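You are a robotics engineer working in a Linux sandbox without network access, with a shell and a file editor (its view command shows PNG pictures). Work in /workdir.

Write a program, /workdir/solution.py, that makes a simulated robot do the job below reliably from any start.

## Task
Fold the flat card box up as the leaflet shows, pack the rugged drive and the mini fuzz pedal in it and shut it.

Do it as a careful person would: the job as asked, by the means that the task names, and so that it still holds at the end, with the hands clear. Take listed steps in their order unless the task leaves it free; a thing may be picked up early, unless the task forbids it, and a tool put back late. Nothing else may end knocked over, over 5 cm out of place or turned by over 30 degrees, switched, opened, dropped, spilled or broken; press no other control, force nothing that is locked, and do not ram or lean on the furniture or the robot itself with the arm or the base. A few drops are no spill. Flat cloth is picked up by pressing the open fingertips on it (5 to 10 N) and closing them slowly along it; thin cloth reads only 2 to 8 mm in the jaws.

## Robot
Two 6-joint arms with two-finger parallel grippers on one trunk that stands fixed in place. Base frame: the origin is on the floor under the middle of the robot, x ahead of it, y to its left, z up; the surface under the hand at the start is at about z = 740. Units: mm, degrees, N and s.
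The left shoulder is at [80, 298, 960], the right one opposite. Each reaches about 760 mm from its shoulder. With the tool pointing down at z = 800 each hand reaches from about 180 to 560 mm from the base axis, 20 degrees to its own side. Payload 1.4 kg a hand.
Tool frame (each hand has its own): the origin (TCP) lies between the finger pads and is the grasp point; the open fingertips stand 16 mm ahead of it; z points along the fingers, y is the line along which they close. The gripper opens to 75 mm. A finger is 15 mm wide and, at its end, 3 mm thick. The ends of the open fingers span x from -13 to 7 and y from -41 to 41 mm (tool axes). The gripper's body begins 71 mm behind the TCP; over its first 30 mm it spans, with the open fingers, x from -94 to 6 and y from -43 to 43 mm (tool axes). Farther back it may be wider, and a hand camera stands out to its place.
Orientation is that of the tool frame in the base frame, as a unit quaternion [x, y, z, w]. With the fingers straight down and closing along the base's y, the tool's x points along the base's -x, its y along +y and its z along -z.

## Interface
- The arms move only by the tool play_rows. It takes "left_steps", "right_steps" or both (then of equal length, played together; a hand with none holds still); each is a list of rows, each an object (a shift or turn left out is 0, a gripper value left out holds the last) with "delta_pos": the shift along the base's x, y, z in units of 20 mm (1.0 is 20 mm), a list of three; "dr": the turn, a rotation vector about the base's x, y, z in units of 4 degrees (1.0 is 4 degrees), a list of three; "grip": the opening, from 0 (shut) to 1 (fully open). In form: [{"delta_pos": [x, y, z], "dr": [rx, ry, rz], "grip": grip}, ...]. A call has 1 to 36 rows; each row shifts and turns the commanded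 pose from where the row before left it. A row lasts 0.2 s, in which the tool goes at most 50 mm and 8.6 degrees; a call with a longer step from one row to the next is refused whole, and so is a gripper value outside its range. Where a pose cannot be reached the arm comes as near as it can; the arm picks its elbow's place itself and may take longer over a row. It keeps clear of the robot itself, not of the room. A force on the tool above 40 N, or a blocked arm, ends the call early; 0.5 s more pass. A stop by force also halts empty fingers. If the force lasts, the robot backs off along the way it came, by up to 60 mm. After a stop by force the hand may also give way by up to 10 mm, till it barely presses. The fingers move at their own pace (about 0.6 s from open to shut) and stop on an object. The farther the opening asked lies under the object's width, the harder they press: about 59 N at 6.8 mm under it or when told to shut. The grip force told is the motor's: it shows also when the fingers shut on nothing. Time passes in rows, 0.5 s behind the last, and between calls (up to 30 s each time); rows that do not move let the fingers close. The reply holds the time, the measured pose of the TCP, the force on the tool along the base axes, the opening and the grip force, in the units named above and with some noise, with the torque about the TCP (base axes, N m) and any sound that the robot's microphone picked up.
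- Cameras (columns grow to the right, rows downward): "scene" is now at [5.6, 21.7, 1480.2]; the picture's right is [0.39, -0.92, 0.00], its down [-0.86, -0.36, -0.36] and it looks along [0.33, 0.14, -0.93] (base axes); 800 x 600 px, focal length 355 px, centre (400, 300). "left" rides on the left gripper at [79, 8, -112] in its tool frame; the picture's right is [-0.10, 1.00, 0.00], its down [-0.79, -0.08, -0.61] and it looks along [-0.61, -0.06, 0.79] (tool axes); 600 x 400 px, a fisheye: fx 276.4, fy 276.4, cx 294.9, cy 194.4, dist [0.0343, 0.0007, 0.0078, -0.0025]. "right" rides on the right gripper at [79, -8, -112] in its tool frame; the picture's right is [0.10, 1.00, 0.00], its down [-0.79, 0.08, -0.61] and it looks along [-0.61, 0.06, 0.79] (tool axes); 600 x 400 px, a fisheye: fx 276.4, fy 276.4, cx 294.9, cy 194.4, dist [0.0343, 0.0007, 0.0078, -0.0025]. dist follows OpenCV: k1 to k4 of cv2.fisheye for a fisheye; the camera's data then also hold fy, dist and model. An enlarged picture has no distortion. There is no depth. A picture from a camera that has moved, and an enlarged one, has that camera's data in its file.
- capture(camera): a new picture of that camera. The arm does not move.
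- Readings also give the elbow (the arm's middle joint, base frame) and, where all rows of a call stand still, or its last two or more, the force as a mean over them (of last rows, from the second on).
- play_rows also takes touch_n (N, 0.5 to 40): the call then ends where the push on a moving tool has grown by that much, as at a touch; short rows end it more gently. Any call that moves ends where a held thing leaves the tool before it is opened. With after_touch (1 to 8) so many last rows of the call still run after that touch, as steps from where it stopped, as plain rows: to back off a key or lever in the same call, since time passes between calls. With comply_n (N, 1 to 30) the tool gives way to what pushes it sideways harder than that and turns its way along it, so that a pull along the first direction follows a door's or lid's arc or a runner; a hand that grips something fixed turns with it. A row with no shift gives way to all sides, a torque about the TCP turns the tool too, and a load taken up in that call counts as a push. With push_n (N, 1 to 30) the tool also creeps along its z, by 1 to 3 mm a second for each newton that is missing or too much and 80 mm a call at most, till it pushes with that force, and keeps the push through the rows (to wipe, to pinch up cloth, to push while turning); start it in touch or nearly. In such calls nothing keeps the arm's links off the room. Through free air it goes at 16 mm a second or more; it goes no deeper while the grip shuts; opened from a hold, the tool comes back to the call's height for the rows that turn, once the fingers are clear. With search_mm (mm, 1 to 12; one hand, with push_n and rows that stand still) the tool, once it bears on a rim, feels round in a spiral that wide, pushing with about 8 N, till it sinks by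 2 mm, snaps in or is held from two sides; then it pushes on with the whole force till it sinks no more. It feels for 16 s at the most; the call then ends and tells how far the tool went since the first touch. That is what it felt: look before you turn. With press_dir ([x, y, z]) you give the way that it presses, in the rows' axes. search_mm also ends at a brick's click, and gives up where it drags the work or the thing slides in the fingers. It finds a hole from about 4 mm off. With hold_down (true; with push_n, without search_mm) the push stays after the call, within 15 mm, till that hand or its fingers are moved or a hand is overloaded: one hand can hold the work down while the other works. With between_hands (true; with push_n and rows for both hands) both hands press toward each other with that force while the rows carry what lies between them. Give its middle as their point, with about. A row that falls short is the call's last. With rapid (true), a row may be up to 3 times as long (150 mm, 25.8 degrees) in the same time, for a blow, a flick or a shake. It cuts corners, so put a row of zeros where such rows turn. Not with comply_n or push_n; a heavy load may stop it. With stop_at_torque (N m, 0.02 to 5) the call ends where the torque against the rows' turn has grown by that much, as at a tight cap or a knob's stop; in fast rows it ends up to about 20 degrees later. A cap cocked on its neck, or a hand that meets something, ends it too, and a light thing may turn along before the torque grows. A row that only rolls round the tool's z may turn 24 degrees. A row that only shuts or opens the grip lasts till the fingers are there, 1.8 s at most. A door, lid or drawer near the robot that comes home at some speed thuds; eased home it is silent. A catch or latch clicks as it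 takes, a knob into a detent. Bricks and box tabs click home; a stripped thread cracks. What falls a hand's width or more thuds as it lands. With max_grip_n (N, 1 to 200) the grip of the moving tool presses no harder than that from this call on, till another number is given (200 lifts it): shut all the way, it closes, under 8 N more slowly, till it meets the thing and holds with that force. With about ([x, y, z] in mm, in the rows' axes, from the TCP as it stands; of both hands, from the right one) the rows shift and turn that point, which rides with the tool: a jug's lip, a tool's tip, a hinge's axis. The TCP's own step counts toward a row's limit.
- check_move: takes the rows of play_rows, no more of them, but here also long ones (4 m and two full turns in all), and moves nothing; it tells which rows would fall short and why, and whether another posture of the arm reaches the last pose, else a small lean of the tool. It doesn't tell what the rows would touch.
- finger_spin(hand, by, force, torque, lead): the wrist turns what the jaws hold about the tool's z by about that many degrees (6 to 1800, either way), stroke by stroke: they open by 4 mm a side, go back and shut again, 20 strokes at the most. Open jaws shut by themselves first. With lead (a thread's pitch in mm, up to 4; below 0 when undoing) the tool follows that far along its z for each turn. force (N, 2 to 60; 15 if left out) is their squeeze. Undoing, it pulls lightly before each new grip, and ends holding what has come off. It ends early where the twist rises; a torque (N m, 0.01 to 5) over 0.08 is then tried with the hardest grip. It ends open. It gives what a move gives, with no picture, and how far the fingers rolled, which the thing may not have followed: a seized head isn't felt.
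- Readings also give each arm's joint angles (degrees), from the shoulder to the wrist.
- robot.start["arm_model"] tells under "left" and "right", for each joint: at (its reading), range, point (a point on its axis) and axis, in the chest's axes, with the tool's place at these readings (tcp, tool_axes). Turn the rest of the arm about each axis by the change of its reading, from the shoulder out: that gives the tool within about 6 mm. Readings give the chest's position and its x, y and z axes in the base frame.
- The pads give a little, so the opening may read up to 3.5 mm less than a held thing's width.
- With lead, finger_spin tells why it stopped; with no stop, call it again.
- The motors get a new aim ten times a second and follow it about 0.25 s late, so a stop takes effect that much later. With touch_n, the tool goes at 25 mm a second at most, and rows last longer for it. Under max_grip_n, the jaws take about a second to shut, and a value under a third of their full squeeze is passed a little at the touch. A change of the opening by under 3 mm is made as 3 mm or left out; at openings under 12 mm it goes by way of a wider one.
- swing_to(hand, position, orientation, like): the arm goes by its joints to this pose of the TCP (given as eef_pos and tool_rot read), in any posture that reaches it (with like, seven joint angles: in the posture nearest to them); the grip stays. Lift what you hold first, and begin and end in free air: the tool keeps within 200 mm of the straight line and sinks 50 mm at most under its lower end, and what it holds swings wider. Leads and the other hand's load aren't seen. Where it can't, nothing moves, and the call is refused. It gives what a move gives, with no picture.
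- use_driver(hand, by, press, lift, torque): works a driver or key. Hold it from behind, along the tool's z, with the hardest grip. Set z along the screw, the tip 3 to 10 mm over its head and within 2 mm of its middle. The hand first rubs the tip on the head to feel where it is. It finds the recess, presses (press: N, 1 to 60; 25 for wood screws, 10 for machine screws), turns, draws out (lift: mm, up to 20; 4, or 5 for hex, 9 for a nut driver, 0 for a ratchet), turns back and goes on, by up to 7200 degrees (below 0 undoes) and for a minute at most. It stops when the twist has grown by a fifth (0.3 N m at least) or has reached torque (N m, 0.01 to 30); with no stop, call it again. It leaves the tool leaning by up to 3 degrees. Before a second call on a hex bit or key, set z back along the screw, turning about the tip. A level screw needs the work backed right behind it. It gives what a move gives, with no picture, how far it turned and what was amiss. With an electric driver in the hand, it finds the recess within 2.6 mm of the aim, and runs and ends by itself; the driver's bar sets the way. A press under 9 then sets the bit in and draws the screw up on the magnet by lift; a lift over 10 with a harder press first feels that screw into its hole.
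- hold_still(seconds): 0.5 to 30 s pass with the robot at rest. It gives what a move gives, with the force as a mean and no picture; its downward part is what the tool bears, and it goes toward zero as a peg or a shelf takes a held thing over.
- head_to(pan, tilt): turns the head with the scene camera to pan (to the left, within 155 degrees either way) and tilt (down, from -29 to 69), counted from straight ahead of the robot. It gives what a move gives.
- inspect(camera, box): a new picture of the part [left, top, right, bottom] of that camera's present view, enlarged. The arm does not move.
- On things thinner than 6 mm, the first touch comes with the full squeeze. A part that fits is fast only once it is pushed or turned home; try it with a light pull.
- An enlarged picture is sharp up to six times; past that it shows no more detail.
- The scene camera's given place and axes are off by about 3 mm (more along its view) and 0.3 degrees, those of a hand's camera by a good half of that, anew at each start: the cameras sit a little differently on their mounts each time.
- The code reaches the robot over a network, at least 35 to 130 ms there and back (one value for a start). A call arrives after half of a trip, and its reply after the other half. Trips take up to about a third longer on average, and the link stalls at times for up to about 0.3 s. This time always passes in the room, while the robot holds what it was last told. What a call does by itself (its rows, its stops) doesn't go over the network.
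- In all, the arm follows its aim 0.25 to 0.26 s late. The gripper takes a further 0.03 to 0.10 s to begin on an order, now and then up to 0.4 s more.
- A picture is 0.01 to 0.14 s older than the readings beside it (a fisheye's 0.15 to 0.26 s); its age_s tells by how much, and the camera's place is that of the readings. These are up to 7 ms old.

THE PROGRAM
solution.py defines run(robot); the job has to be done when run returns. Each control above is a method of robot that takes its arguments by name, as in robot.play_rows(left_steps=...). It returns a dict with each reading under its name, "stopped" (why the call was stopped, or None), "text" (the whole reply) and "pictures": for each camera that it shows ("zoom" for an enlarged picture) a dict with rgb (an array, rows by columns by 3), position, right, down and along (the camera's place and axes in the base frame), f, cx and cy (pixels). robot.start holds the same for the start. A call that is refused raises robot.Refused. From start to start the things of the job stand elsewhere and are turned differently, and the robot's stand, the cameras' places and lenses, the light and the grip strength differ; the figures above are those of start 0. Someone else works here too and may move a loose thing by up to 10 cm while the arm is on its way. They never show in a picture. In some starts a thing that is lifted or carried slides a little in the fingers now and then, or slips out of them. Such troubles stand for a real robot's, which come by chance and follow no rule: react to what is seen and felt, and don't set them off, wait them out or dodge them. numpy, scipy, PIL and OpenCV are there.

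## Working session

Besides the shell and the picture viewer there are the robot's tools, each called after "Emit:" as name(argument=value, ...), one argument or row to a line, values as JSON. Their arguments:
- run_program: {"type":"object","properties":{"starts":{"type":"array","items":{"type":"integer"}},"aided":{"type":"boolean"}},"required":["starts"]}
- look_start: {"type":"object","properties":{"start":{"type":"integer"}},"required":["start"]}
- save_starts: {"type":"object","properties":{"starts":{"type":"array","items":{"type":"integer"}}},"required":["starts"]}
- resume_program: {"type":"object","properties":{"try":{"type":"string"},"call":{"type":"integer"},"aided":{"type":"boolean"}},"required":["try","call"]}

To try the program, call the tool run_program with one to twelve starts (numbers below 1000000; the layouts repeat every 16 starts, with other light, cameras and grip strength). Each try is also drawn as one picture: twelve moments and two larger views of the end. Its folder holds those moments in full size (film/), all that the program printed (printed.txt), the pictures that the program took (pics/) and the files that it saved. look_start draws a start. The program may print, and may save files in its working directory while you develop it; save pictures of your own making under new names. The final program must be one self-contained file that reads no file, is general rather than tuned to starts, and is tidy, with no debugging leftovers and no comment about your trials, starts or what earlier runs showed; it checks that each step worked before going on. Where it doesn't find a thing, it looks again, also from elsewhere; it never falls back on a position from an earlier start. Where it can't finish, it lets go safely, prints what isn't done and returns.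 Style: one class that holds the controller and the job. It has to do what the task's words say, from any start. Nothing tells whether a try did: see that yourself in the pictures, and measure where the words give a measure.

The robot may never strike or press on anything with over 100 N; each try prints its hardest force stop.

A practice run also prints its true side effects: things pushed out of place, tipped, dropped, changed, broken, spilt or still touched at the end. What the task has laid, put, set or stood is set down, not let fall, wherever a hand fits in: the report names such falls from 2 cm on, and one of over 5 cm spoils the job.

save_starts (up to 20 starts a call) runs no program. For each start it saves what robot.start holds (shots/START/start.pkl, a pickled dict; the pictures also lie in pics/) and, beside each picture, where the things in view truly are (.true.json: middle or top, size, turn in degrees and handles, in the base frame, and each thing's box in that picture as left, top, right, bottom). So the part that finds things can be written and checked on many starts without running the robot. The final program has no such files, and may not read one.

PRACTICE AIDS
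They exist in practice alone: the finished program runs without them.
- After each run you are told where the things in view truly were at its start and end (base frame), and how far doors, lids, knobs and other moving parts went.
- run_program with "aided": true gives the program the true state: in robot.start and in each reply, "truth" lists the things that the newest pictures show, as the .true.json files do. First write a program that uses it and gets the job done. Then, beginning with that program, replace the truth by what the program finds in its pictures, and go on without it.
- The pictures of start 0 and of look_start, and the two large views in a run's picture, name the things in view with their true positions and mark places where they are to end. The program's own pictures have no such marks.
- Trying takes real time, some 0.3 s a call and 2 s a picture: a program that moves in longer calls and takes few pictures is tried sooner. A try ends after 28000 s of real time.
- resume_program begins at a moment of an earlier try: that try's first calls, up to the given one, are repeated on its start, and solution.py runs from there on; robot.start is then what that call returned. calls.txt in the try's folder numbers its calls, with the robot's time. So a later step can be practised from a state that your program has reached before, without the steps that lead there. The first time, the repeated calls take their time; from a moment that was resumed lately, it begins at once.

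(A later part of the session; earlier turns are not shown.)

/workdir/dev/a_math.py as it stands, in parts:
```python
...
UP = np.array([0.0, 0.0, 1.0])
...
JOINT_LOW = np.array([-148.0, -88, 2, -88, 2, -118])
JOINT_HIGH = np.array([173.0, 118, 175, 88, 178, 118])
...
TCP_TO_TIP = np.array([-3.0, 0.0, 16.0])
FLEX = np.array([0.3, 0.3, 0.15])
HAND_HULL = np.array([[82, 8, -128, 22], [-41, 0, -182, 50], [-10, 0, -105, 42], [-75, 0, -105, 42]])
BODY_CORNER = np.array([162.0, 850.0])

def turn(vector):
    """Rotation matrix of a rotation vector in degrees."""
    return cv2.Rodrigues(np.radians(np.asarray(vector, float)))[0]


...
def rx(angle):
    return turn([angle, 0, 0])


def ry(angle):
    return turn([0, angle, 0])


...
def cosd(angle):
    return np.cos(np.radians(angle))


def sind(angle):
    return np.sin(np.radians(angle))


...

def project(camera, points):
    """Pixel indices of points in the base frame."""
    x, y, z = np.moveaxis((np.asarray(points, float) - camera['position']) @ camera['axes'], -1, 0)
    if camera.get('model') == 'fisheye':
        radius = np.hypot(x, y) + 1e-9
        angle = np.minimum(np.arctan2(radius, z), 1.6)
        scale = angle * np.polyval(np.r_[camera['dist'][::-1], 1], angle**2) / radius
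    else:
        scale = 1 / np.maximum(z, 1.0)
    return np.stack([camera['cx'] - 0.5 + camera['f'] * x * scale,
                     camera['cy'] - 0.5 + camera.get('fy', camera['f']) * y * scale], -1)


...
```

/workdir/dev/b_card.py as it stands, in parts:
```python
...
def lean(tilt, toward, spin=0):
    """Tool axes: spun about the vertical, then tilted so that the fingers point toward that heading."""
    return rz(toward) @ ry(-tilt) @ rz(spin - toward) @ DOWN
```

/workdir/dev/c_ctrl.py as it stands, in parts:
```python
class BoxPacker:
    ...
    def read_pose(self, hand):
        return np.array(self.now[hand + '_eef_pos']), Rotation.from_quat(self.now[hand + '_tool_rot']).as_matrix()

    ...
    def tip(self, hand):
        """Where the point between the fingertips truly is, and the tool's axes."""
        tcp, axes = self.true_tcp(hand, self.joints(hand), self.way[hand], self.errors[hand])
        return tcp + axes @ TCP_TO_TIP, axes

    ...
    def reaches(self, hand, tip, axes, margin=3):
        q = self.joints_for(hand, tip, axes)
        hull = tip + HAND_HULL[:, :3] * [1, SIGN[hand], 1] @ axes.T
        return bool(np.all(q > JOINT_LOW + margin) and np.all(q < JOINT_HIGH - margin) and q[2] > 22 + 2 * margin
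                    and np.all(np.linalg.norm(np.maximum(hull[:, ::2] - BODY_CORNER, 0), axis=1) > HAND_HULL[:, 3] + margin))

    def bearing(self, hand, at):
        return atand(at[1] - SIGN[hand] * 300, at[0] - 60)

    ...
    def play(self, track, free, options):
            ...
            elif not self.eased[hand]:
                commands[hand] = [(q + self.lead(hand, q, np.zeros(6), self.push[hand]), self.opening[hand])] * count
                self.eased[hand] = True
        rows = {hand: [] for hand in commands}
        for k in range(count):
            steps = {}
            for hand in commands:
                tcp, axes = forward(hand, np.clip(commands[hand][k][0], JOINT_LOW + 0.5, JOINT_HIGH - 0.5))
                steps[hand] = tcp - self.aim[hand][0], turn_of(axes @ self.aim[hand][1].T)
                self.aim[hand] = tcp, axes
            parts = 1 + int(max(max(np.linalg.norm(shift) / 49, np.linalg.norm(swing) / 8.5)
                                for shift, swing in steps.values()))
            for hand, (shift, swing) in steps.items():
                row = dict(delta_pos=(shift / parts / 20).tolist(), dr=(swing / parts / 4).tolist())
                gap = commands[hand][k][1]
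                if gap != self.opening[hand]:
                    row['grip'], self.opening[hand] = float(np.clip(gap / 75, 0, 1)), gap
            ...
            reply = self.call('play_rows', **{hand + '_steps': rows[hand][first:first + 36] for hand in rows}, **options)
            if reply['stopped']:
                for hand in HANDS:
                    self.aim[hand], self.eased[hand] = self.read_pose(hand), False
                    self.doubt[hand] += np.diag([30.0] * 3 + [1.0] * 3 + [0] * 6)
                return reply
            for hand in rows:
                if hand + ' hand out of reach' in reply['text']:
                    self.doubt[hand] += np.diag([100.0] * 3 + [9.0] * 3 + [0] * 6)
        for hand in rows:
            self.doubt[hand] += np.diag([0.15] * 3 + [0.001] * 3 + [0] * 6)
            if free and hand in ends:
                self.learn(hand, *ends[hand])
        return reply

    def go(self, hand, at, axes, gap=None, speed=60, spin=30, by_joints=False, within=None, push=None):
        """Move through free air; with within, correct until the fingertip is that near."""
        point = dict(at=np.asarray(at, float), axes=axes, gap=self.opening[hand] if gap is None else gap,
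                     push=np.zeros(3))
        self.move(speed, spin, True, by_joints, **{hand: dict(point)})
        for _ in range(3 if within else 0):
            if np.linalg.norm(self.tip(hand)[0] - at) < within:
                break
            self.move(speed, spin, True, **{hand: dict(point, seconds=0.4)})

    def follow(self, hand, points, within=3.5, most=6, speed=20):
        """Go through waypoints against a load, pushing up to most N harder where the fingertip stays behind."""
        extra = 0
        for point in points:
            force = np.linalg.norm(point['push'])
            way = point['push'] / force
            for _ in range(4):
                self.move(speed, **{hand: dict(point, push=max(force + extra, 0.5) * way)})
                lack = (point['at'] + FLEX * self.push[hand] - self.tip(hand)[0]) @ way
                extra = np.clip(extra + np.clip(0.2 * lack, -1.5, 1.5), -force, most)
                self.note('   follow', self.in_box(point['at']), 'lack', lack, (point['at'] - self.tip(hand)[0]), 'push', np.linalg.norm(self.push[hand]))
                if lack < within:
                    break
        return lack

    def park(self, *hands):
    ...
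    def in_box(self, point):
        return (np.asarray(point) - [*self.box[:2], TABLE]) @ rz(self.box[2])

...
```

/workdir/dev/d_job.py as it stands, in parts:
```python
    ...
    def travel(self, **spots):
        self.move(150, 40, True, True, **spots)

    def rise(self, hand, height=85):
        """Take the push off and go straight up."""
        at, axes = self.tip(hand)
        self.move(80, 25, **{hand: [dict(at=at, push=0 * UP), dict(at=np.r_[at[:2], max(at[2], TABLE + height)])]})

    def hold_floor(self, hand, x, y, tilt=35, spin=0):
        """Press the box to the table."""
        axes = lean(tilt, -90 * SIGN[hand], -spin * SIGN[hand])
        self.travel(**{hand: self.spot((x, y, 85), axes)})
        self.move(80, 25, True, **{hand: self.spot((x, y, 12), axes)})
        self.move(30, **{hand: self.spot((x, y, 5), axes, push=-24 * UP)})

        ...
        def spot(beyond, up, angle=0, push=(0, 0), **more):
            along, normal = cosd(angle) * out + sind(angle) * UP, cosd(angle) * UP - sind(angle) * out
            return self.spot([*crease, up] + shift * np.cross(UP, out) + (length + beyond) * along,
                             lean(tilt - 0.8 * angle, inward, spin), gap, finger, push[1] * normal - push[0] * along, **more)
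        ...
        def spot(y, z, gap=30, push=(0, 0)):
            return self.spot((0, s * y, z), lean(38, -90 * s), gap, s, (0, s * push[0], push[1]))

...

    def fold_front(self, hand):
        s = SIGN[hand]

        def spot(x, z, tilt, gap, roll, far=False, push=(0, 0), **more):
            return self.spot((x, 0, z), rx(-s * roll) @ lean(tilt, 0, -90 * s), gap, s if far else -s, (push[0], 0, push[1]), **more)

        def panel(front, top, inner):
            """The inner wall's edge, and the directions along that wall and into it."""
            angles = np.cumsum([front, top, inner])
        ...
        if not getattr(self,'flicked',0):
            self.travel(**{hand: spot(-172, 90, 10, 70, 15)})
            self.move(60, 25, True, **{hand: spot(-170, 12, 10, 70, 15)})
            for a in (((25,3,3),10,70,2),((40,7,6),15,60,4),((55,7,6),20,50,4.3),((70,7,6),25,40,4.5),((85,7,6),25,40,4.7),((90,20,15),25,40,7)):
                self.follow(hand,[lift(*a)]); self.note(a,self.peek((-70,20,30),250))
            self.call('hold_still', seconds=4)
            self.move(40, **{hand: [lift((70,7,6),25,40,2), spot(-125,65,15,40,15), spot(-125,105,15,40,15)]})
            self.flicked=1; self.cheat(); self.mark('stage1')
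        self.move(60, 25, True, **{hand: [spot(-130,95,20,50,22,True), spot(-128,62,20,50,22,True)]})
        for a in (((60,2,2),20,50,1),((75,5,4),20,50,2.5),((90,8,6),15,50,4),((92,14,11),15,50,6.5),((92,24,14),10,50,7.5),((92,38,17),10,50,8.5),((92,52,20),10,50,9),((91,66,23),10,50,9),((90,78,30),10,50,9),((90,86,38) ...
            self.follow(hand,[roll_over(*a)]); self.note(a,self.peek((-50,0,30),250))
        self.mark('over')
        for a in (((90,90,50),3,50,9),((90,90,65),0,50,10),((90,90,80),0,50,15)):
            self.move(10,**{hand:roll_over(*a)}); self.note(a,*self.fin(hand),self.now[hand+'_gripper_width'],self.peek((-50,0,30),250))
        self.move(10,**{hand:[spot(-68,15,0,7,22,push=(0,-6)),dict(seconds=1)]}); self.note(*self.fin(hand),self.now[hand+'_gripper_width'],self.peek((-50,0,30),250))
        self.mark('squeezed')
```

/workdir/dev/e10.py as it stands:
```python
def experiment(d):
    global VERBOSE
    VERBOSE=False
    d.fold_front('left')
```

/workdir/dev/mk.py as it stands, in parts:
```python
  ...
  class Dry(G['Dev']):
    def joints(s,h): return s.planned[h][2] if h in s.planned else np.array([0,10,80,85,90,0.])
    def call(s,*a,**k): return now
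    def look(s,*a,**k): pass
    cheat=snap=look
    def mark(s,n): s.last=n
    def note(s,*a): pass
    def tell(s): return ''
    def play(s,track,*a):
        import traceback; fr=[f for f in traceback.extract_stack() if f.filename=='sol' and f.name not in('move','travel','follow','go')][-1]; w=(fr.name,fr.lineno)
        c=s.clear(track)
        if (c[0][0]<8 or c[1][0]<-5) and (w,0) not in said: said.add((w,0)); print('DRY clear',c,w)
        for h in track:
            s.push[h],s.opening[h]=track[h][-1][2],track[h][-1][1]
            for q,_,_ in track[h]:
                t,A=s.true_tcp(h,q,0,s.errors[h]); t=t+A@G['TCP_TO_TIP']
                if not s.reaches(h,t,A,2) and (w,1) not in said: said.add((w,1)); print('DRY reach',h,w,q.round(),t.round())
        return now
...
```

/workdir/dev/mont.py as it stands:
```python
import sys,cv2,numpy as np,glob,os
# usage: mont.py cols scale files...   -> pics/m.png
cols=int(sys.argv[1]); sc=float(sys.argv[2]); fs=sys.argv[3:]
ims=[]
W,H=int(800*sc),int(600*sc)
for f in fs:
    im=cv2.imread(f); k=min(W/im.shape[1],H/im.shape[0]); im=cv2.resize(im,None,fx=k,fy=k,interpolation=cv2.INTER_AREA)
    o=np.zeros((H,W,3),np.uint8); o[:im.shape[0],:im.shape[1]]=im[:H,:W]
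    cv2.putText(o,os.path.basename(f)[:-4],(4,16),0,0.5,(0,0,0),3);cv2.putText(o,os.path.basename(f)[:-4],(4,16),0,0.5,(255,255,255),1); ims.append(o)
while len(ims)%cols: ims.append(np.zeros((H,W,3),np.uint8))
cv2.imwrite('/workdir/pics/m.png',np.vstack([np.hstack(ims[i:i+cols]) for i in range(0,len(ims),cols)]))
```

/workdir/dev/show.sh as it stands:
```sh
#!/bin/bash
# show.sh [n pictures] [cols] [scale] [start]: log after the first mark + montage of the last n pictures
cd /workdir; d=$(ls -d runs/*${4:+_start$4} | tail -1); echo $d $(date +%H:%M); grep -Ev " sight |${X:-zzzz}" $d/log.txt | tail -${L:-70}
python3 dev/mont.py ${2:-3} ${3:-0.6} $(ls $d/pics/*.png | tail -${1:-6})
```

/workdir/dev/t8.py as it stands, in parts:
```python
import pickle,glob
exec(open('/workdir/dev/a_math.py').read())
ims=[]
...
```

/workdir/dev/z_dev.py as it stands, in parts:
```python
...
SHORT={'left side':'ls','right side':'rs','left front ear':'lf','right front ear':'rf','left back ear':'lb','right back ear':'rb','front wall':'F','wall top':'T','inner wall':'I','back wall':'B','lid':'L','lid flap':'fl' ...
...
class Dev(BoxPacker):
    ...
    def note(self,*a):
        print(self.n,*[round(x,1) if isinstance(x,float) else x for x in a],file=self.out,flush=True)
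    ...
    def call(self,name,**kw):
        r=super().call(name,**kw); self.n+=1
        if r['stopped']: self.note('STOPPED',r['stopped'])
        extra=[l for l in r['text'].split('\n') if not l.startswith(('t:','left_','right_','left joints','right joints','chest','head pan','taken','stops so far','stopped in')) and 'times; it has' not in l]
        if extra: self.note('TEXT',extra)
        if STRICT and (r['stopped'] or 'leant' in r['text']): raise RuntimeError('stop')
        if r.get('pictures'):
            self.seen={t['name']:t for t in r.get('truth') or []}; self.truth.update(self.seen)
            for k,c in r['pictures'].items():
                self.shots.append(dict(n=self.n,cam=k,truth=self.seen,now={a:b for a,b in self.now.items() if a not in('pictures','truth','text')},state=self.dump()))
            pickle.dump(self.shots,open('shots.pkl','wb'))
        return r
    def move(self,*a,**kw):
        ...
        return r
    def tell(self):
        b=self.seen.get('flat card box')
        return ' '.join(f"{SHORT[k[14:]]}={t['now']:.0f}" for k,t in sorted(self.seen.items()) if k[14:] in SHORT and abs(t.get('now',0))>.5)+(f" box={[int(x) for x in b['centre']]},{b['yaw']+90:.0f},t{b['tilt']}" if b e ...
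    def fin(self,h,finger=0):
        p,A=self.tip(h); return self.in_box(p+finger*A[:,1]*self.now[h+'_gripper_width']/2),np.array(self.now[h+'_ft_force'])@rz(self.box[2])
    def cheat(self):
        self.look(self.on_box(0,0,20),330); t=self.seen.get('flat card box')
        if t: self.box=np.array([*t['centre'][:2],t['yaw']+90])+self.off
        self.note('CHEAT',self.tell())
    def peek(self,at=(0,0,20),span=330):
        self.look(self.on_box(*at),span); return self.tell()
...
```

```bash
cd /workdir && python3 - <<'EOF'
p='/workdir/dev/a_math.py'; s=open(p).read()
a=s.index("HAND_HULL ="); b=s.index("\n\n\ndef turn(")
s=s[:a]+'''HAND_HULL = np.array([[89, 0, -145, 29], [-55, 0, -205, 48], [0, 50, -97, 18], [0, -50, -97, 18], [-82, 0, -105, 45],
                      [4, 0, 0, 23], [-3, 0, -56, 34]])
BODY_CORNER = np.array([146.0, 859.0])'''+s[b:]
s=s.replace('''def project(camera''','''def body_gap(tip, axes):
    """Distance between a hand and the robot's trunk."""
    hull = tip + HAND_HULL[:, :3] @ axes.T
    return (np.linalg.norm(np.maximum(hull[:, ::2] - BODY_CORNER, 0), axis=1) - HAND_HULL[:, 3]).min()


def project(camera''')
open(p,'w').write(s)
p='/workdir/dev/c_ctrl.py'; s=open(p).read()
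a=s.index("        hull = tip + HAND_HULL"); b=s.index("    def bearing")
s=s[:a]+'''        return bool(np.all(q > JOINT_LOW + margin) and np.all(q < JOINT_HIGH - margin) and q[2] > 22 + 2 * margin
                    and body_gap(tip, axes) > 2 * margin)

'''+s[b:]
s=s.replace('''                steps[hand] = tcp - self.aim''','''                while body_gap(tcp + axes @ TCP_TO_TIP, axes) < 5:
                    tcp[0] += 1
                steps[hand] = tcp - self.aim''')
s=s.replace('''                    self.doubt[hand] += np.diag([100.0] * 3 + [9.0] * 3 + [0] * 6)
''','''                    self.anchor(hand)
                    ends.pop(hand, None)
''')
s=s.replace('''    def go(self, hand''','''    def anchor(self, hand):
        """After rows that fell short the commanded pose is unknown: command the present one outright."""
        tcp, axes = self.aim[hand] = self.read_pose(hand)
        self.eased[hand] = False
        try:
            self.call('swing_to', hand=hand, position=tcp.tolist(), like=list(self.now[hand + '_joint angles']),
                      orientation=Rotation.from_matrix(axes).as_quat().tolist())
        except self.robot.Refused:
            self.doubt[hand] += np.diag([100.0] * 3 + [9.0] * 3 + [0] * 6)

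    def go(self, hand''')
s=s.replace("""                self.note('   follow', self.in_box(point['at']), 'lack', lack, (point['at'] - self.tip(hand)[0]), 'push', np.linalg.norm(self.push[hand]))
                if lack < within:
                    break
""","""                if lack < within:
                    break
            self.note('   follow', _, 'lack', lack, (point['at'] - self.tip(hand)[0]), 'push', np.linalg.norm(self.push[hand]))
""")
open(p,'w').write(s)
p='/workdir/dev/d_job.py'; s=open(p).read()
s=s.replace("[spot(-130,95,20,50,22,True), spot(-128,62,20,50,22,True)]","[spot(-132,100,15,0,22,True), spot(-130,62,15,0,22,True)]").replace("((60,2,2),20,50,1),((75,5,4),20,50,2.5)","((60,2,2),18,0,1),((75,5,4),22,20,2.5)")
open(p,'w').write(s)
p='/workdir/dev/z_dev.py'; s=open(p).read()
s=s.replace("or 'leant' in r['text'])","or 'leant' in r['text'] or 'out of reach' in r['text'])")
a=s.index("    def tell(self):"); b=s.index("    def fin(")
s=s[:a]+'''    def tell(self,full=False):
        b=self.seen.get('flat card box'); now={SHORT[k[14:]]:round(t['now']) for k,t in sorted(self.seen.items()) if k[14:] in SHORT}
        if b: now['box']=f"{[int(x) for x in b['centre']]},{b['yaw']+90:.0f},t{b['tilt']}"
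        old=self.__dict__.setdefault('told',{}); out=' '.join(f'{k}={v}' for k,v in now.items() if v!=(0 if full else old.get(k,0))); old.update(now); return out
'''+s[b:]
s=s.replace("self.note('CHEAT',self.tell())","self.note('CHEAT',self.tell(True))")
open(p,'w').write(s)
p='/workdir/dev/mk.py'; s=open(p).read()
s=s.replace("def tell(s):","def tell(s,*a):")
open(p,'w').write(s)
EOF
python3 dev/mk.py dev/e10.py 036 stage1
```

```text
resume call 262
```

Emit:
resume_program(
  try="036_start12",
  call=262,
  aided=true,
)

```text
start 12: the program ran to its end; ended at 411 s after 38 calls; force stops 0; side effects: post box is still touched; post box front is still touched; picture: runs/039_start12/film.png
truly, at the start (base frame, mm): flat card box middle [441.0, 22.0, 741.0], turned -90.0 degrees; rugged drive middle [571.0, -219.0, 749.0], turned 153.0 degrees; flat card box inside top [443.0, 22.0, 743.0], turned -90.0 degrees; mini fuzz pedal middle [374.0, -228.0, 756.0], turned 29.0 degrees; flat card box inner wall middle [303.0, 22.0, 741.0], turned to -0.0 degrees (shut 90.0, open 0.0); flat card box wall top middle [328.0, 22.0, 741.0], turned to -0.0 degrees (shut 90.0, open 0.0); cleaner bottle cap middle [341.0, -470.0, 748.0], turned 90.0 degrees; flat card box front wall middle [353.0, 22.0, 741.0], turned to -0.0 degrees (shut 90.0, open 0.0); flat card box left front ear middle [350.0, 135.0, 741.0], turned to -0.0 degrees (shut 90.0, open 0.0); flat card box right front ear middle [351.0, -91.0, 741.0], turned to -0.0 degrees (shut 90.0, open 0.0); flat card box left side middle [441.0, 135.0, 741.0], turned to 0.0 degrees (shut 90.0, open 0.0); flat card box right side middle [441.0, -91.0, 741.0], turned to 0.0 degrees (shut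 90.0, open 0.0); duster middle [486.0, -394.0, 756.0], its own corners [[472.0, -278.0, 742.0], [413.0, -367.0, 741.0], [402.0, -487.0, 741.0], [553.0, -401.0, 741.0]], 29% lying open; flat card box back wall middle [529.0, 22.0, 741.0], turned to -0.0 degrees (shut 90.0, open 0.0); flat card box left back ear middle [528.0, 135.0, 741.0], turned to 0.0 degrees (shut 90.0, open 0.0); flat card box right back ear middle [529.0, -91.0, 741.0], turned to 0.0 degrees (shut 90.0, open 0.0)
truly, at the end (base frame, mm): flat card box middle [392.0, 68.0, 741.0], turned -91.0 degrees; rugged drive middle [571.0, -219.0, 749.0], turned 153.0 degrees; flat card box inside top [394.0, 68.0, 743.0], turned -91.0 degrees; mini fuzz pedal middle [374.0, -228.0, 756.0], turned 29.0 degrees; flat card box front wall middle [306.0, 69.0, 752.0], turned to 29.1 degrees (shut 90.0, open 0.0); flat card box wall top middle [285.0, 70.0, 764.0], turned to 0.2 degrees (shut 90.0, open 0.0); flat card box inner wall middle [264.0, 70.0, 776.0], turned to 0.8 degrees (shut 90.0, open 0.0); flat card box left front ear middle [330.0, 140.0, 769.0], turned to 90.2 degrees (shut 90.0, open 0.0); flat card box back wall middle [480.0, 66.0, 741.0], turned to 0.1 degrees (shut 90.0, open 0.0); flat card box right back ear middle [452.0, -6.0, 768.0], turned to 94.5 degrees (shut 90.0, open 0.0); flat card box right front ear middle [328.0, -1.0, 769.0], turned to 90.9 degrees (shut 90.0, open 0.0); flat card box right side middle [390.0, -29.0, 763.0], turned to 76.9 degrees (shut 90.0, open 0.0); flat card box left back ear middle [453.0, 140.0, 768.0], turned to 97.2 degrees (shut 90.0, open 0.0); flat card box left side middle [394.0, 165.0, 762.0], turned to 74.7 degrees (shut 90.0, open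 0.0); flat card box lid middle [563.0, 65.0, 742.0], turned to -0.1 degrees (shut 90.0, open 0.0); flat card box right lid wing middle [564.0, -38.0, 742.0], turned to 0.0 degrees (shut 90.0, open 0.0)
truly, parts that move: flat card box inner wall turns from 90 (shut) to 0 (open) degrees: -0 at the start, -0 to 1.2 on the way, 0.8 at the end; flat card box wall top turns from 90 (shut) to 0 (open) degrees: -0 at the start, -0 to 1.2 on the way, 0.2 at the end; flat card box front wall turns from 90 (shut) to 0 (open) degrees: -0 at the start, -0 to 53.6 on the way, 29.1 at the end; flat card box left front ear turns from 90 (shut) to 0 (open) degrees: -0 at the start, -0 to 90.2 on the way, 90.2 at the end; flat card box right front ear turns from 90 (shut) to 0 (open) degrees: -0 at the start, -0 to 90.9 on the way, 90.9 at the end; flat card box left side turns from 90 (shut) to 0 (open) degrees: 0 at the start, 0 to 74.8 on the way, 74.7 at the end; flat card box right side turns from 90 (shut) to 0 (open) degrees: 0 at the start, 0 to 76.9 on the way, 76.9 at the end; flat card box back wall turns from 90 (shut) to 0 (open) degrees: -0 at the start, -0 to 0.1 on the way, 0.1 at the end
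```

```bash
cd /workdir && L=70 dev/show.sh 4 4 0.42 | sed 's/left hand out of reach, approached as far as the arm can//'
```

```text
runs/039_start12 05:47
265    follow 1 lack -1.0 [  8.1  21.2 -19.4] push 1.8
266 ((60, 2, 2), 18, 0, 1) F=54 I=1 lb=97 lf=90 ls=75 rb=94 rf=91 rs=77 T=1 box=[392, 68, 741],-1,t0
267    follow 0 lack 0.6 [  2.3  19.1 -21.5] push 2.5
268 ((75, 5, 4), 22, 20, 2.5) 
269    follow 0 lack 0.1 [ -6.7  19.1 -23.5] push 4.0
270 ((90, 8, 6), 15, 50, 4) 
271    follow 0 lack 2.8 [ -9.3  16.8 -21.1] push 6.5
272 ((92, 14, 11), 15, 50, 6.5) 
275    follow 2 lack 3.0 [-11.8  10.6 -15.6] push 9.0
276 ((92, 24, 14), 10, 50, 7.5) 
280    follow 3 lack 5.2 [-2.8  4.4 -5. ] push 12.7
281 ((92, 38, 17), 10, 50, 8.5) 
285    follow 3 lack 4.2 [13.1  3.7  1.5] push 12.3
286 ((92, 52, 20), 10, 50, 9) F=51
287    follow 0 lack -4.8 [31.  -2.6  6.1] push 9.0
288 ((91, 66, 23), 10, 50, 9) F=32 T=0
289    follow 0 lack -5.8 [40.9 -3.4  7.1] push 8.6
290 ((90, 78, 30), 10, 50, 9) F=25
290 CLEAR [(11, 9, 8), (33, 3, 2)]
291    follow 0 lack -2.1 [34.6 -1.6  3.2] push 7.5
292 ((90, 86, 38), 5, 50, 9) F=26
292 === MARK over t 404.4
294 ((90, 90, 50), 3, 50, 9) [-86.8  -0.4  23.1] [-8.1  3.8  2.4] 27.0 F=25
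294 CLEAR [(10, 7, 8), (22, 3, 2)]
296 ((90, 90, 65), 0, 50, 10) [-83.   -4.1  23.2] [-7.6  2.7  2.4] 21.6 F=29
296 CLEAR [(11, 7, 8), (21, 3, 2)]
298 ((90, 90, 80), 0, 50, 15) [-83.3  -6.6  21.8] [ 4.3 -0.2  2.2] 14.6 F=31
300 [-84.8  -6.6  19.2] [ 6.8 -3.5 -2.3] 6.6 F=29
300 === MARK squeezed t 410.9
300 === MARK end t 410.9
```

```bash
cd /workdir && cat > dev/e10.py <<'EOF'
def experiment(d):
    global VERBOSE
    VERBOSE=False
    d.anchor('left'); d.doubt['left']=np.diag([0.3] * 3 + [0.01] * 3 + [0.05**2] * 6)
    d.fold_front('left')
EOF
python3 dev/mk.py dev/e10.py 036 stage1
```

```text
resume call 262
DRY EXC [('experiment', 829), ('anchor', 398)] AttributeError("type object 'R' has no attribute 'Refused'")
```

Emit:
resume_program(
  try="036_start12",
  call=262,
  aided=true,
)

```text
start 12: the program ran to its end; ended at 391 s after 13 calls; force stops 0; side effects: post box is still touched; post box inner is still touched; picture: runs/040_start12/film.png
truly, at the start (base frame, mm): flat card box middle [441.0, 22.0, 741.0], turned -90.0 degrees; rugged drive middle [571.0, -219.0, 749.0], turned 153.0 degrees; flat card box inside top [443.0, 22.0, 743.0], turned -90.0 degrees; mini fuzz pedal middle [374.0, -228.0, 756.0], turned 29.0 degrees; flat card box inner wall middle [303.0, 22.0, 741.0], turned to -0.0 degrees (shut 90.0, open 0.0); flat card box wall top middle [328.0, 22.0, 741.0], turned to -0.0 degrees (shut 90.0, open 0.0); cleaner bottle cap middle [341.0, -470.0, 748.0], turned 90.0 degrees; flat card box front wall middle [353.0, 22.0, 741.0], turned to -0.0 degrees (shut 90.0, open 0.0); flat card box left front ear middle [350.0, 135.0, 741.0], turned to -0.0 degrees (shut 90.0, open 0.0); flat card box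 right front ear middle [351.0, -91.0, 741.0], turned to -0.0 degrees (shut 90.0, open 0.0); flat card box left side middle [441.0, 135.0, 741.0], turned to 0.0 degrees (shut 90.0, open 0.0); flat card box right side middle [441.0, -91.0, 741.0], turned to 0.0 degrees (shut 90.0, open 0.0); duster middle [486.0, -394.0, 756.0], its own corners [[472.0, -278.0, 742.0], [413.0, -367.0, 741.0], [402.0, -487.0, 741.0], [553.0, -401.0, 741.0]], 29% lying open; flat card box back wall middle [529.0, 22.0, 741.0], turned to -0.0 degrees (shut 90.0, open 0.0); flat card box left back ear middle [528.0, 135.0, 741.0], turned to 0.0 degrees (shut 90.0, open 0.0); flat card box right back ear middle [529.0, -91.0, 741.0], turned to 0.0 degrees (shut 90.0, open 0.0)
truly, at the end (base frame, mm): flat card box middle [392.0, 68.0, 741.0], turned -91.0 degrees; rugged drive middle [571.0, -219.0, 749.0], turned 153.0 degrees; flat card box inside top [394.0, 68.0, 743.0], turned -91.0 degrees; mini fuzz pedal middle [374.0, -228.0, 756.0], turned 29.0 degrees; flat card box inner wall middle [353.0, 69.0, 805.0], turned to 12.4 degrees (shut 90.0, open 0.0); flat card box wall top middle [337.0, 69.0, 787.0], turned to 17.0 degrees (shut 90.0, open 0.0); flat card box front wall middle [330.0, 69.0, 763.0], turned to 102.8 degrees (shut 90.0, open 0.0); flat card box back wall middle [480.0, 66.0, 741.0], turned to 0.1 degrees (shut 90.0, open 0.0); flat card box right back ear middle [452.0, -8.0, 769.0], turned to 94.5 degrees (shut 90.0, open 0.0); flat card box right side middle [390.0, -30.0, 762.0], turned to 71.9 degrees (shut 90.0, open 0.0); flat card box right front ear middle [350.0, -16.0, 766.0], turned to 147.8 degrees (shut 90.0, open 0.0); flat card box left front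 ear middle [351.0, 151.0, 768.0], turned to 138.9 degrees (shut 90.0, open 0.0); flat card box left back ear middle [453.0, 143.0, 770.0], turned to 97.2 degrees (shut 90.0, open 0.0); flat card box left side middle [394.0, 167.0, 762.0], turned to 69.1 degrees (shut 90.0, open 0.0); flat card box lid middle [563.0, 65.0, 742.0], turned to -0.0 degrees (shut 90.0, open 0.0); flat card box right lid wing middle [564.0, -38.0, 742.0], turned to 0.0 degrees (shut 90.0, open 0.0)
truly, parts that move: flat card box inner wall turns from 90 (shut) to 0 (open) degrees: -0 at the start, -0 to 12.5 on the way, 12.4 at the end; flat card box wall top turns from 90 (shut) to 0 (open) degrees: -0 at the start, -0 to 17 on the way, 17 at the end; flat card box front wall turns from 90 (shut) to 0 (open) degrees: -0 at the start, -0 to 102.8 on the way, 102.8 at the end; flat card box left front ear turns from 90 (shut) to 0 (open) degrees: -0 at the start, -0 to 138.9 on the way, 138.9 at the end; flat card box right front ear turns from 90 (shut) to 0 (open) degrees: -0 at the start, -0 to 147.8 on the way, 147.8 at the end; flat card box left side turns from 90 (shut) to 0 (open) degrees: 0 at the start, 0 to 74.8 on the way, 69.1 at the end; flat card box right side turns from 90 (shut) to 0 (open) degrees: 0 at the start, 0 to 76.9 on the way, 71.9 at the end; flat card box back wall turns from 90 (shut) to 0 (open) degrees: -0 at the start, -0 to 0.1 on the way, 0.1 at the end
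EXC
```

```bash
cd /workdir && L=70 dev/show.sh 4 4 0.42 | sed 's/left hand out of reach, approached as far as the arm can//'
```

```text
runs/040_start12 05:48
265    follow 0 lack 0.2 [-0.6 -0.3  1. ] push 1.0
266 ((60, 2, 2), 18, 0, 1) F=59 I=1 lb=97 lf=90 ls=75 rb=94 rf=91 rs=77 T=1 box=[392, 68, 741],-1,t0
267    follow 0 lack -5.4 [-5.9 -0.6 -2.5] push 2.5
268 ((75, 5, 4), 22, 20, 2.5) F=78 I=2 T=2
269    follow 0 lack -10.3 [-13.   -0.5  -4.7] push 4.0
270 ((90, 8, 6), 15, 50, 4) F=94 I=6 lf=104 rf=107 T=8
271    follow 0 lack -7.9 [-12.6  -1.6  -3.6] push 6.5
272 ((92, 14, 11), 15, 50, 6.5) F=97 I=10 lf=119 ls=74 rf=126 rs=76 T=12
273    follow 0 lack -8.6 [-15.7  -1.1  -2.5] push 7.5
274 ((92, 24, 14), 10, 50, 7.5) F=102 I=12 lf=137 ls=70 rf=148 rs=73 T=16
275 TEXT [': row 1 (row 1: the arm would meet the other arm; short by 3.0 mm and 1.0 degrees)']
275 EXC [('experiment', 830), ('fold_front', 733), ('follow', 418), ('move', 792), ('move', 331), ('play', 764), ('play', 375), ('call', 784)] RuntimeError('stop')
275 === MARK end t 391.0
```

```bash
cd /workdir; python3 - <<'EOF'
p='/workdir/dev/d_job.py'; s=open(p).read()
s=s[:s.index('    def fold_front')]
s+='''    def inner_wall(self, front, bend):
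        """The inner wall's outer edge, and the directions along that wall and into it."""
        ways = np.array([[-cosd(angle), 0, sind(angle)] for angle in (front, front + bend / 2, front + bend)])
        normal = np.cross([0, 1, 0], ways[2])
        return [-66.6, 0, 1.5] + [43.2, 6.6, 41.3] @ ways - 1.5 * normal, ways[2], normal

    def raise_front(self):
        """Lift the front wall, then take the inner wall and crease it over."""
        hand, beside = 'left', np.array([0, 50, 0])

        def lift(front, bend, tilt, roll, gap, depth, force):
            edge, along, normal = self.inner_wall(front, bend)
            axes = ry(-tilt) @ rx(-roll) @ lean(0, 0, -90)
            return self.spot(edge + beside - depth * ry(-tilt)[:, 2], axes, gap, -1,
                             force * normal - np.interp(front, [20, 60], [3, 0]) * along * (force > 0))

        def crease(front, bend, force=0.0, gap=0, depth=28):
            edge, along, normal = self.inner_wall(front, bend)
            axes = ry(front + bend - 90) @ rx(-40) @ lean(0, 0, -90)
            return self.spot(edge + beside + 1.5 * normal - depth * along, axes, gap, push=-force * UP)
        self.travel(**{hand: lift(10, 0, 10, 10, 70, -75, 0)})
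        self.move(60, 25, True, **{hand: self.spot((-170, 50, 12), ry(-10) @ rx(-10) @ lean(0, 0, -90), 70, -1)})
        for a in ((25,3,10,12,70,22,1.5),(42,10,15,20,60,25,3),(58,11,18,30,40,28,3.2),(68,11,11,40,15,28,3.2)):
            self.follow(hand,[lift(*a)]); self.note(a,self.peek((-70,20,30),250))
        self.move(**{hand: [crease(68, 11), dict(seconds=0.6)]})
        self.note('pinch',self.now['left_gripper_width'],*self.fin(hand),self.peek())
        self.move(30, 20, **{hand: [crease(62, 25, 5), crease(58, 45, 8), crease(56, 65, 9), crease(54, 86, 9)]})
        self.call('hold_still', seconds=3)
        self.note('creased',*self.fin(hand),self.peek())
        self.move(30, 20, **{hand: [crease(50, 65, 4), crease(48, 45), dict(gap=25), crease(48, 45, 0, 25, -25)]})

    def lock_front(self):
        hand, beside = 'left', np.array([0, 50, 0])

        def roll_over(front, bend, tilt, push, off=0, up=0):
            edge, along, normal = self.inner_wall(front, bend)
            at = edge + beside - 9 * along - off * normal + [-np.interp(front + bend, [90, 130, 200], [6, 3, 0]), 0, up]
            return self.spot(at, ry(-tilt) @ rx(-20) @ lean(0, 0, -90), min(52, at[0] + 68) if bend > 100 else 52, 1,
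                             (push[0], 0, push[1]))
        self.travel(**{hand: roll_over(45, 40, 10, (0, 0), 10, 40)})
        self.move(50, 25, True, **{hand: roll_over(45, 40, 10, (0, 0), 10)})
        for a in ((55,45,15,(1,0)),(72,52,15,(2.2,-1.5)),(84,60,12,(2.2,-4)),(88,78,10,(1,-7)),(88,95,10,(0,-9)),(88,110,10,(0,-10)),(88,125,5,(0,-9))):
            self.move(20,**{hand:[roll_over(*a),dict(seconds=.6)]}); self.note(a,self.planned[hand][0]-self.tip(hand)[0],self.peek((-50,0,30),250))
        self.mark('over')
        for a in ((90,140,3,(0,-8)),(90,155,0,(0,-6)),(90,170,0,(0,-5))):
            self.move(10,**{hand:[roll_over(*a),dict(seconds=.6)]}); self.note(a,self.planned[hand][0]-self.tip(hand)[0],self.now[hand+'_gripper_width'],self.peek((-50,0,30),250))
        self.move(10,**{hand:[dict(roll_over(90,180,0,(0,-6)),gap=6),dict(seconds=1)]}); self.note(*self.fin(hand),self.now[hand+'_gripper_width'],self.peek((-50,0,30),250))
        self.mark('squeezed')
'''
open(p,'w').write(s)
p='/workdir/dev/mk.py'; s=open(p).read()
s=s.replace("cheat=snap=look","cheat=snap=anchor=look")
open(p,'w').write(s)
EOF
cat > dev/e10.py <<'EOF'
def experiment(d):
    global VERBOSE
    VERBOSE=False
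    d.rise('right'); d.hold_floor('right',15,-30,30,55); d.cheat(); d.mark('held')
    d.raise_front(); d.cheat(); d.mark('raised')
    d.lock_front()
EOF
python3 dev/mk.py dev/e10.py 036 held
```

```text
resume call 242
```

Emit:
resume_program(
  try="036_start12",
  call=242,
  aided=true,
)

```text
start 12: the program ran to its end; ended at 366 s after 7 calls; force stops 0; side effects: post box is still touched; picture: runs/041_start12/film.png
truly, at the start (base frame, mm): flat card box middle [441.0, 22.0, 741.0], turned -90.0 degrees; rugged drive middle [571.0, -219.0, 749.0], turned 153.0 degrees; flat card box inside top [443.0, 22.0, 743.0], turned -90.0 degrees; mini fuzz pedal middle [374.0, -228.0, 756.0], turned 29.0 degrees; flat card box inner wall middle [303.0, 22.0, 741.0], turned to -0.0 degrees (shut 90.0, open 0.0); flat card box wall top middle [328.0, 22.0, 741.0], turned to -0.0 degrees (shut 90.0, open 0.0); cleaner bottle cap middle [341.0, -470.0, 748.0], turned 90.0 degrees; flat card box front wall middle [353.0, 22.0, 741.0], turned to -0.0 degrees (shut 90.0, open 0.0); flat card box left front ear middle [350.0, 135.0, 741.0], turned to -0.0 degrees (shut 90.0, open 0.0); flat card box right front ear middle [351.0, -91.0, 741.0], turned to -0.0 degrees (shut 90.0, open 0.0); flat card box left side middle [441.0, 135.0, 741.0], turned to 0.0 degrees (shut 90.0, open 0.0); flat card box right side middle [441.0, -91.0, 741.0], turned to 0.0 degrees (shut 90.0, open 0.0); duster middle [486.0, -394.0, 756.0], its own corners [[472.0, -278.0, 742.0], [413.0, -367.0, 741.0], [402.0, -487.0, 741.0], [553.0, -401.0, 741.0]], 29% lying open; flat card box back wall middle [529.0, 22.0, 741.0], turned to -0.0 degrees (shut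 90.0, open 0.0); flat card box left back ear middle [528.0, 135.0, 741.0], turned to 0.0 degrees (shut 90.0, open 0.0); flat card box right back ear middle [529.0, -91.0, 741.0], turned to 0.0 degrees (shut 90.0, open 0.0)
truly, at the end (base frame, mm): flat card box middle [382.0, 61.0, 741.0], turned -96.0 degrees; rugged drive middle [571.0, -219.0, 749.0], turned 153.0 degrees; flat card box inside top [384.0, 60.0, 743.0], turned -96.0 degrees; mini fuzz pedal middle [374.0, -228.0, 756.0], turned 29.0 degrees; flat card box right back ear middle [435.0, -18.0, 768.0], turned to 94.0 degrees (shut 90.0, open 0.0); flat card box right side middle [372.0, -35.0, 763.0], turned to 77.3 degrees (shut 90.0, open 0.0); flat card box inner wall middle [247.0, 75.0, 756.0], turned to -0.0 degrees (shut 90.0, open 0.0); flat card box back wall middle [470.0, 51.0, 742.0], turned to 0.7 degrees (shut 90.0, open 0.0); flat card box wall top middle [270.0, 73.0, 751.0], turned to -0.1 degrees (shut 90.0, open 0.0); flat card box left front ear middle [326.0, 138.0, 769.0], turned to 89.3 degrees (shut 90.0, open 0.0); flat card box right front ear middle [311.0, -2.0, 768.0], turned to 89.3 degrees (shut 90.0, open 0.0); flat card box front wall middle [295.0, 70.0, 746.0], turned to 11.6 degrees (shut 90.0, open 0.0); flat card box left back ear middle [450.0, 127.0, 768.0], turned to 97.2 degrees (shut 90.0, open 0.0); flat card box left side middle [392.0, 157.0, 762.0], turned to 75.4 degrees (shut 90.0, open 0.0); flat card box lid middle [552.0, 42.0, 742.0], turned to -0.7 degrees (shut 90.0, open 0.0); flat card box right lid wing middle [544.0, -60.0, 742.0], turned to 1.0 degrees (shut 90.0, open 0.0)
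truly, parts that move: flat card box inner wall turns from 90 (shut) to 0 (open) degrees: -0 at the start, -0 to -0 on the way, -0 at the end; flat card box wall top turns from 90 (shut) to 0 (open) degrees: -0 at the start, -0.1 to -0 on the way, -0.1 at the end; flat card box front wall turns from 90 (shut) to 0 (open) degrees: -0 at the start, -0 to 12.6 on the way, 11.6 at the end; flat card box left front ear turns from 90 (shut) to 0 (open) degrees: -0 at the start, -0 to 90.2 on the way, 89.3 at the end; flat card box right front ear turns from 90 (shut) to 0 (open) degrees: -0 at the start, -0 to 90.9 on the way, 89.3 at the end; flat card box left side turns from 90 (shut) to 0 (open) degrees: 0 at the start, 0 to 82.5 on the way, 75.4 at the end; flat card box right side turns from 90 (shut) to 0 (open) degrees: 0 at the start, 0 to 77.3 on the way, 77.3 at the end; flat card box back wall turns from 90 (shut) to 0 (open) degrees: -0 at the start, -1.4 to 12.8 on the way, 0.7 at the end
EXC
```

```bash
cd /workdir && L=70 dev/show.sh 4 4 0.42 | sed 's/left hand out of reach, approached as far as the arm can//'
```

```text
runs/041_start12 05:50
247 CHEAT B=1 F=12 lb=97 lf=89 ls=75 L=-1 rb=94 rf=89 rw=1 rs=77 box=[382, 61, 741],-6,t0
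247 === MARK held t 360.4
249 TEXT [": row 6 (row 6: the arm would meet the robot's body; short by 9.0 mm and 0.0 degrees)"]
249 EXC [('experiment', 840), ('raise_front', 722), ('move', 802), ('move', 331), ('play', 774), ('play', 375), ('call', 794)] RuntimeError('stop')
249 === MARK end t 365.9
```

```bash
cd /workdir && paste <(sed -n 222,244p runs/036_start12/calls.txt) <(sed -n 222,244p runs/041_start12/calls.txt) <(sed -n 222,244p runs/040_start12/calls.txt) | cut -c1-200; ls runs/041_start12/pics runs/041_start12/film
```

```text
222 313.2 s hold_still	222 313.2 s hold_still	222 313.2 s hold_still
223 316.0 s play_rows	223 316.0 s play_rows	223 316.0 s play_rows
224 316.1 s inspect	224 316.1 s inspect	224 316.1 s inspect
225 318.6 s play_rows	225 318.6 s play_rows	225 318.6 s play_rows
226 320.8 s play_rows	226 320.8 s play_rows	226 320.8 s play_rows
227 322.6 s play_rows	227 322.6 s play_rows	227 322.6 s play_rows
228 325.4 s play_rows	228 325.4 s play_rows	228 325.4 s play_rows
229 329.1 s play_rows	229 329.1 s play_rows	229 329.1 s play_rows
230 329.2 s inspect	230 329.2 s inspect	230 329.2 s inspect
231 332.4 s play_rows	231 332.4 s play_rows	231 332.4 s play_rows
232 336.0 s hold_still	232 336.0 s hold_still	232 336.0 s hold_still
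233 336.0 s inspect	233 336.0 s inspect	233 336.0 s inspect
234 339.4 s play_rows	234 339.2 s play_rows	234 339.4 s play_rows
235 339.5 s inspect	235 339.3 s inspect	235 339.5 s inspect
236 342.9 s play_rows	236 342.7 s play_rows	236 342.9 s play_rows
237 345.2 s play_rows	237 345.1 s play_rows	237 345.2 s play_rows
238 345.3 s inspect	238 345.1 s inspect	238 345.3 s inspect
239 349.7 s play_rows	239 349.5 s play_rows	239 349.7 s play_rows
240 351.5 s play_rows	240 351.3 s play_rows	240 351.5 s play_rows
241 353.1 s play_rows	241 352.9 s play_rows	241 353.1 s play_rows
242 353.1 s inspect	242 352.9 s inspect	242 353.1 s inspect
243 356.7 s play_rows	243 355.9 s play_rows	243 356.7 s play_rows
244 358.9 s play_rows	244 357.1 s play_rows	244 358.9 s play_rows
runs/041_start12/film:
00_316s.png
01_316s.png
02_336s.png
03_336s.png
04_336s.png
05_336s.png
06_356s.png
07_356s.png
08_356s.png
09_356s.png
10_366s.png
11_366s.png

runs/041_start12/pics:
286_zoom.json
286_zoom.png
292_zoom.json
292_zoom.png
```

```bash
cd /workdir && python3 dev/mont.py 3 0.6 runs/041_start12/film/0[126]*.png
```

```text
(no output)
```

View /workdir/pics/m.png

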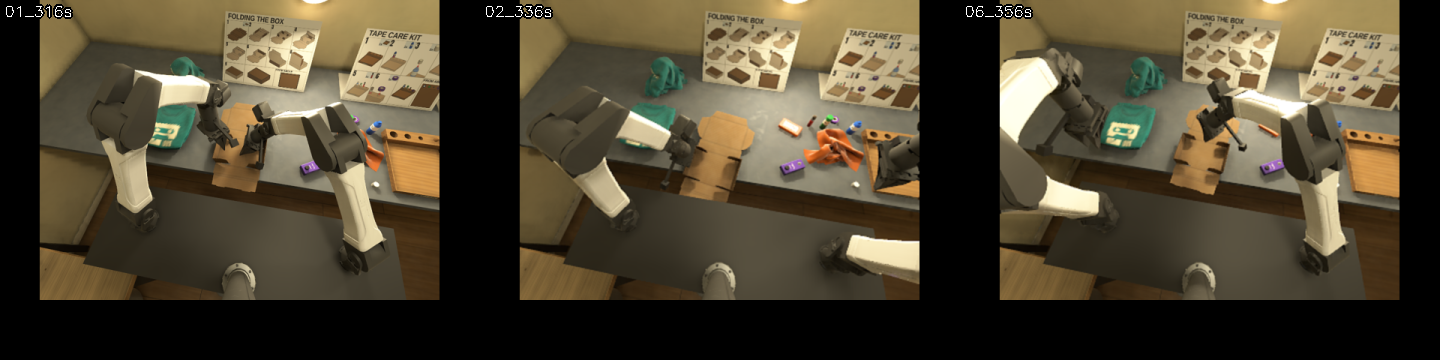

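```bash
cd /workdir; python3 - <<'EOF'
p='/workdir/dev/a_math.py'; s=open(p).read()
s=s.replace("[4, 0, 0, 23], [-3, 0, -56, 34]])","[4, 0, 0, 23], [-3, 0, -56, 34], [4, 0, 0, 23], [-3, 0, -56, 34]])")
s=s.replace("def body_gap(tip, axes):","def body_gap(tip, axes, gap=0):").replace("hull = tip + HAND_HULL[:, :3] @ axes.T\n","hull = tip + HAND_HULL[:, :3] @ axes.T + np.outer([0] * 5 + [1, 1, -1, -1], gap / 2 * axes[:, 1])\n")
open(p,'w').write(s)
p='/workdir/dev/c_ctrl.py'; s=open(p).read()
s=s.replace("while body_gap(tcp + axes @ TCP_TO_TIP, axes) < 5:","while body_gap(tcp + axes @ TCP_TO_TIP, axes, max(commands[hand][k][1], self.opening[hand])) < 5:")
open(p,'w').write(s)
EOF
python3 dev/mk.py dev/e10.py 036 held
```

```text
resume call 242
```

Emit:
resume_program(
  try="036_start12",
  call=241,
  aided=true,
)

```text
start 12: the program ran to its end; ended at 411 s after 41 calls; force stops 0; side effects: post box is still touched; post box front is still touched; post box inner is still touched; picture: runs/042_start12/film.png
truly, at the start (base frame, mm): flat card box middle [441.0, 22.0, 741.0], turned -90.0 degrees; rugged drive middle [571.0, -219.0, 749.0], turned 153.0 degrees; flat card box inside top [443.0, 22.0, 743.0], turned -90.0 degrees; mini fuzz pedal middle [374.0, -228.0, 756.0], turned 29.0 degrees; flat card box inner wall middle [303.0, 22.0, 741.0], turned to -0.0 degrees (shut 90.0, open 0.0); flat card box wall top middle [328.0, 22.0, 741.0], turned to -0.0 degrees (shut 90.0, open 0.0); cleaner bottle cap middle [341.0, -470.0, 748.0], turned 90.0 degrees; flat card box front wall middle [353.0, 22.0, 741.0], turned to -0.0 degrees (shut 90.0, open 0.0); flat card box left front ear middle [350.0, 135.0, 741.0], turned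 to -0.0 degrees (shut 90.0, open 0.0); flat card box right front ear middle [351.0, -91.0, 741.0], turned to -0.0 degrees (shut 90.0, open 0.0); flat card box left side middle [441.0, 135.0, 741.0], turned to 0.0 degrees (shut 90.0, open 0.0); flat card box right side middle [441.0, -91.0, 741.0], turned to 0.0 degrees (shut 90.0, open 0.0); duster middle [486.0, -394.0, 756.0], its own corners [[472.0, -278.0, 742.0], [413.0, -367.0, 741.0], [402.0, -487.0, 741.0], [553.0, -401.0, 741.0]], 29% lying open; flat card box back wall middle [529.0, 22.0, 741.0], turned to -0.0 degrees (shut 90.0, open 0.0); flat card box left back ear middle [528.0, 135.0, 741.0], turned to 0.0 degrees (shut 90.0, open 0.0); flat card box right back ear middle [529.0, -91.0, 741.0], turned to 0.0 degrees (shut 90.0, open 0.0)
truly, at the end (base frame, mm): flat card box middle [392.0, 68.0, 741.0], turned -91.0 degrees; rugged drive middle [571.0, -219.0, 749.0], turned 153.0 degrees; flat card box inside top [394.0, 68.0, 743.0], turned -91.0 degrees; mini fuzz pedal middle [374.0, -228.0, 756.0], turned 29.0 degrees; flat card box left front ear middle [330.0, 135.0, 765.0], turned to 89.8 degrees (shut 90.0, open 0.0); flat card box right side middle [390.0, -25.0, 763.0], turned to 86.5 degrees (shut 90.0, open 0.0); flat card box right back ear middle [452.0, -2.0, 764.0], turned to 94.5 degrees (shut 90.0, open 0.0); flat card box inner wall middle [338.0, 69.0, 771.0], turned to 124.2 degrees (shut 90.0, open 0.0); flat card box front wall middle [326.0, 69.0, 763.0], turned to 90.3 degrees (shut 90.0, open 0.0); flat card box wall top middle [328.0, 69.0, 788.0], turned to 29.8 degrees (shut 90.0, open 0.0); flat card box left side middle [394.0, 161.0, 763.0], turned to 86.5 degrees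 (shut 90.0, open 0.0); flat card box right front ear middle [327.0, 4.0, 765.0], turned to 89.8 degrees (shut 90.0, open 0.0); flat card box back wall middle [480.0, 66.0, 742.0], turned to 0.1 degrees (shut 90.0, open 0.0); flat card box left back ear middle [454.0, 135.0, 764.0], turned to 97.2 degrees (shut 90.0, open 0.0); flat card box lid middle [563.0, 64.0, 742.0], turned to -0.1 degrees (shut 90.0, open 0.0); flat card box right lid wing middle [564.0, -39.0, 742.0], turned to 0.0 degrees (shut 90.0, open 0.0)
truly, parts that move: flat card box inner wall turns from 90 (shut) to 0 (open) degrees: -0 at the start, -0 to 124.2 on the way, 124.2 at the end; flat card box wall top turns from 90 (shut) to 0 (open) degrees: -0 at the start, -0 to 29.8 on the way, 29.8 at the end; flat card box front wall turns from 90 (shut) to 0 (open) degrees: -0 at the start, -0 to 92.1 on the way, 90.3 at the end; flat card box left front ear turns from 90 (shut) to 0 (open) degrees: -0 at the start, -0 to 113.9 on the way, 89.8 at the end; flat card box right front ear turns from 90 (shut) to 0 (open) degrees: -0 at the start, -0 to 109.3 on the way, 89.8 at the end; flat card box left side turns from 90 (shut) to 0 (open) degrees: 0 at the start, 0 to 86.9 on the way, 86.5 at the end; flat card box right side turns from 90 (shut) to 0 (open) degrees: 0 at the start, 0 to 86.5 on the way, 86.5 at the end; flat card box back wall turns from 90 (shut) to 0 (open) degrees: -0 at the start, -0.5 to 0.2 on the way, 0.1 at the end
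EXC
```

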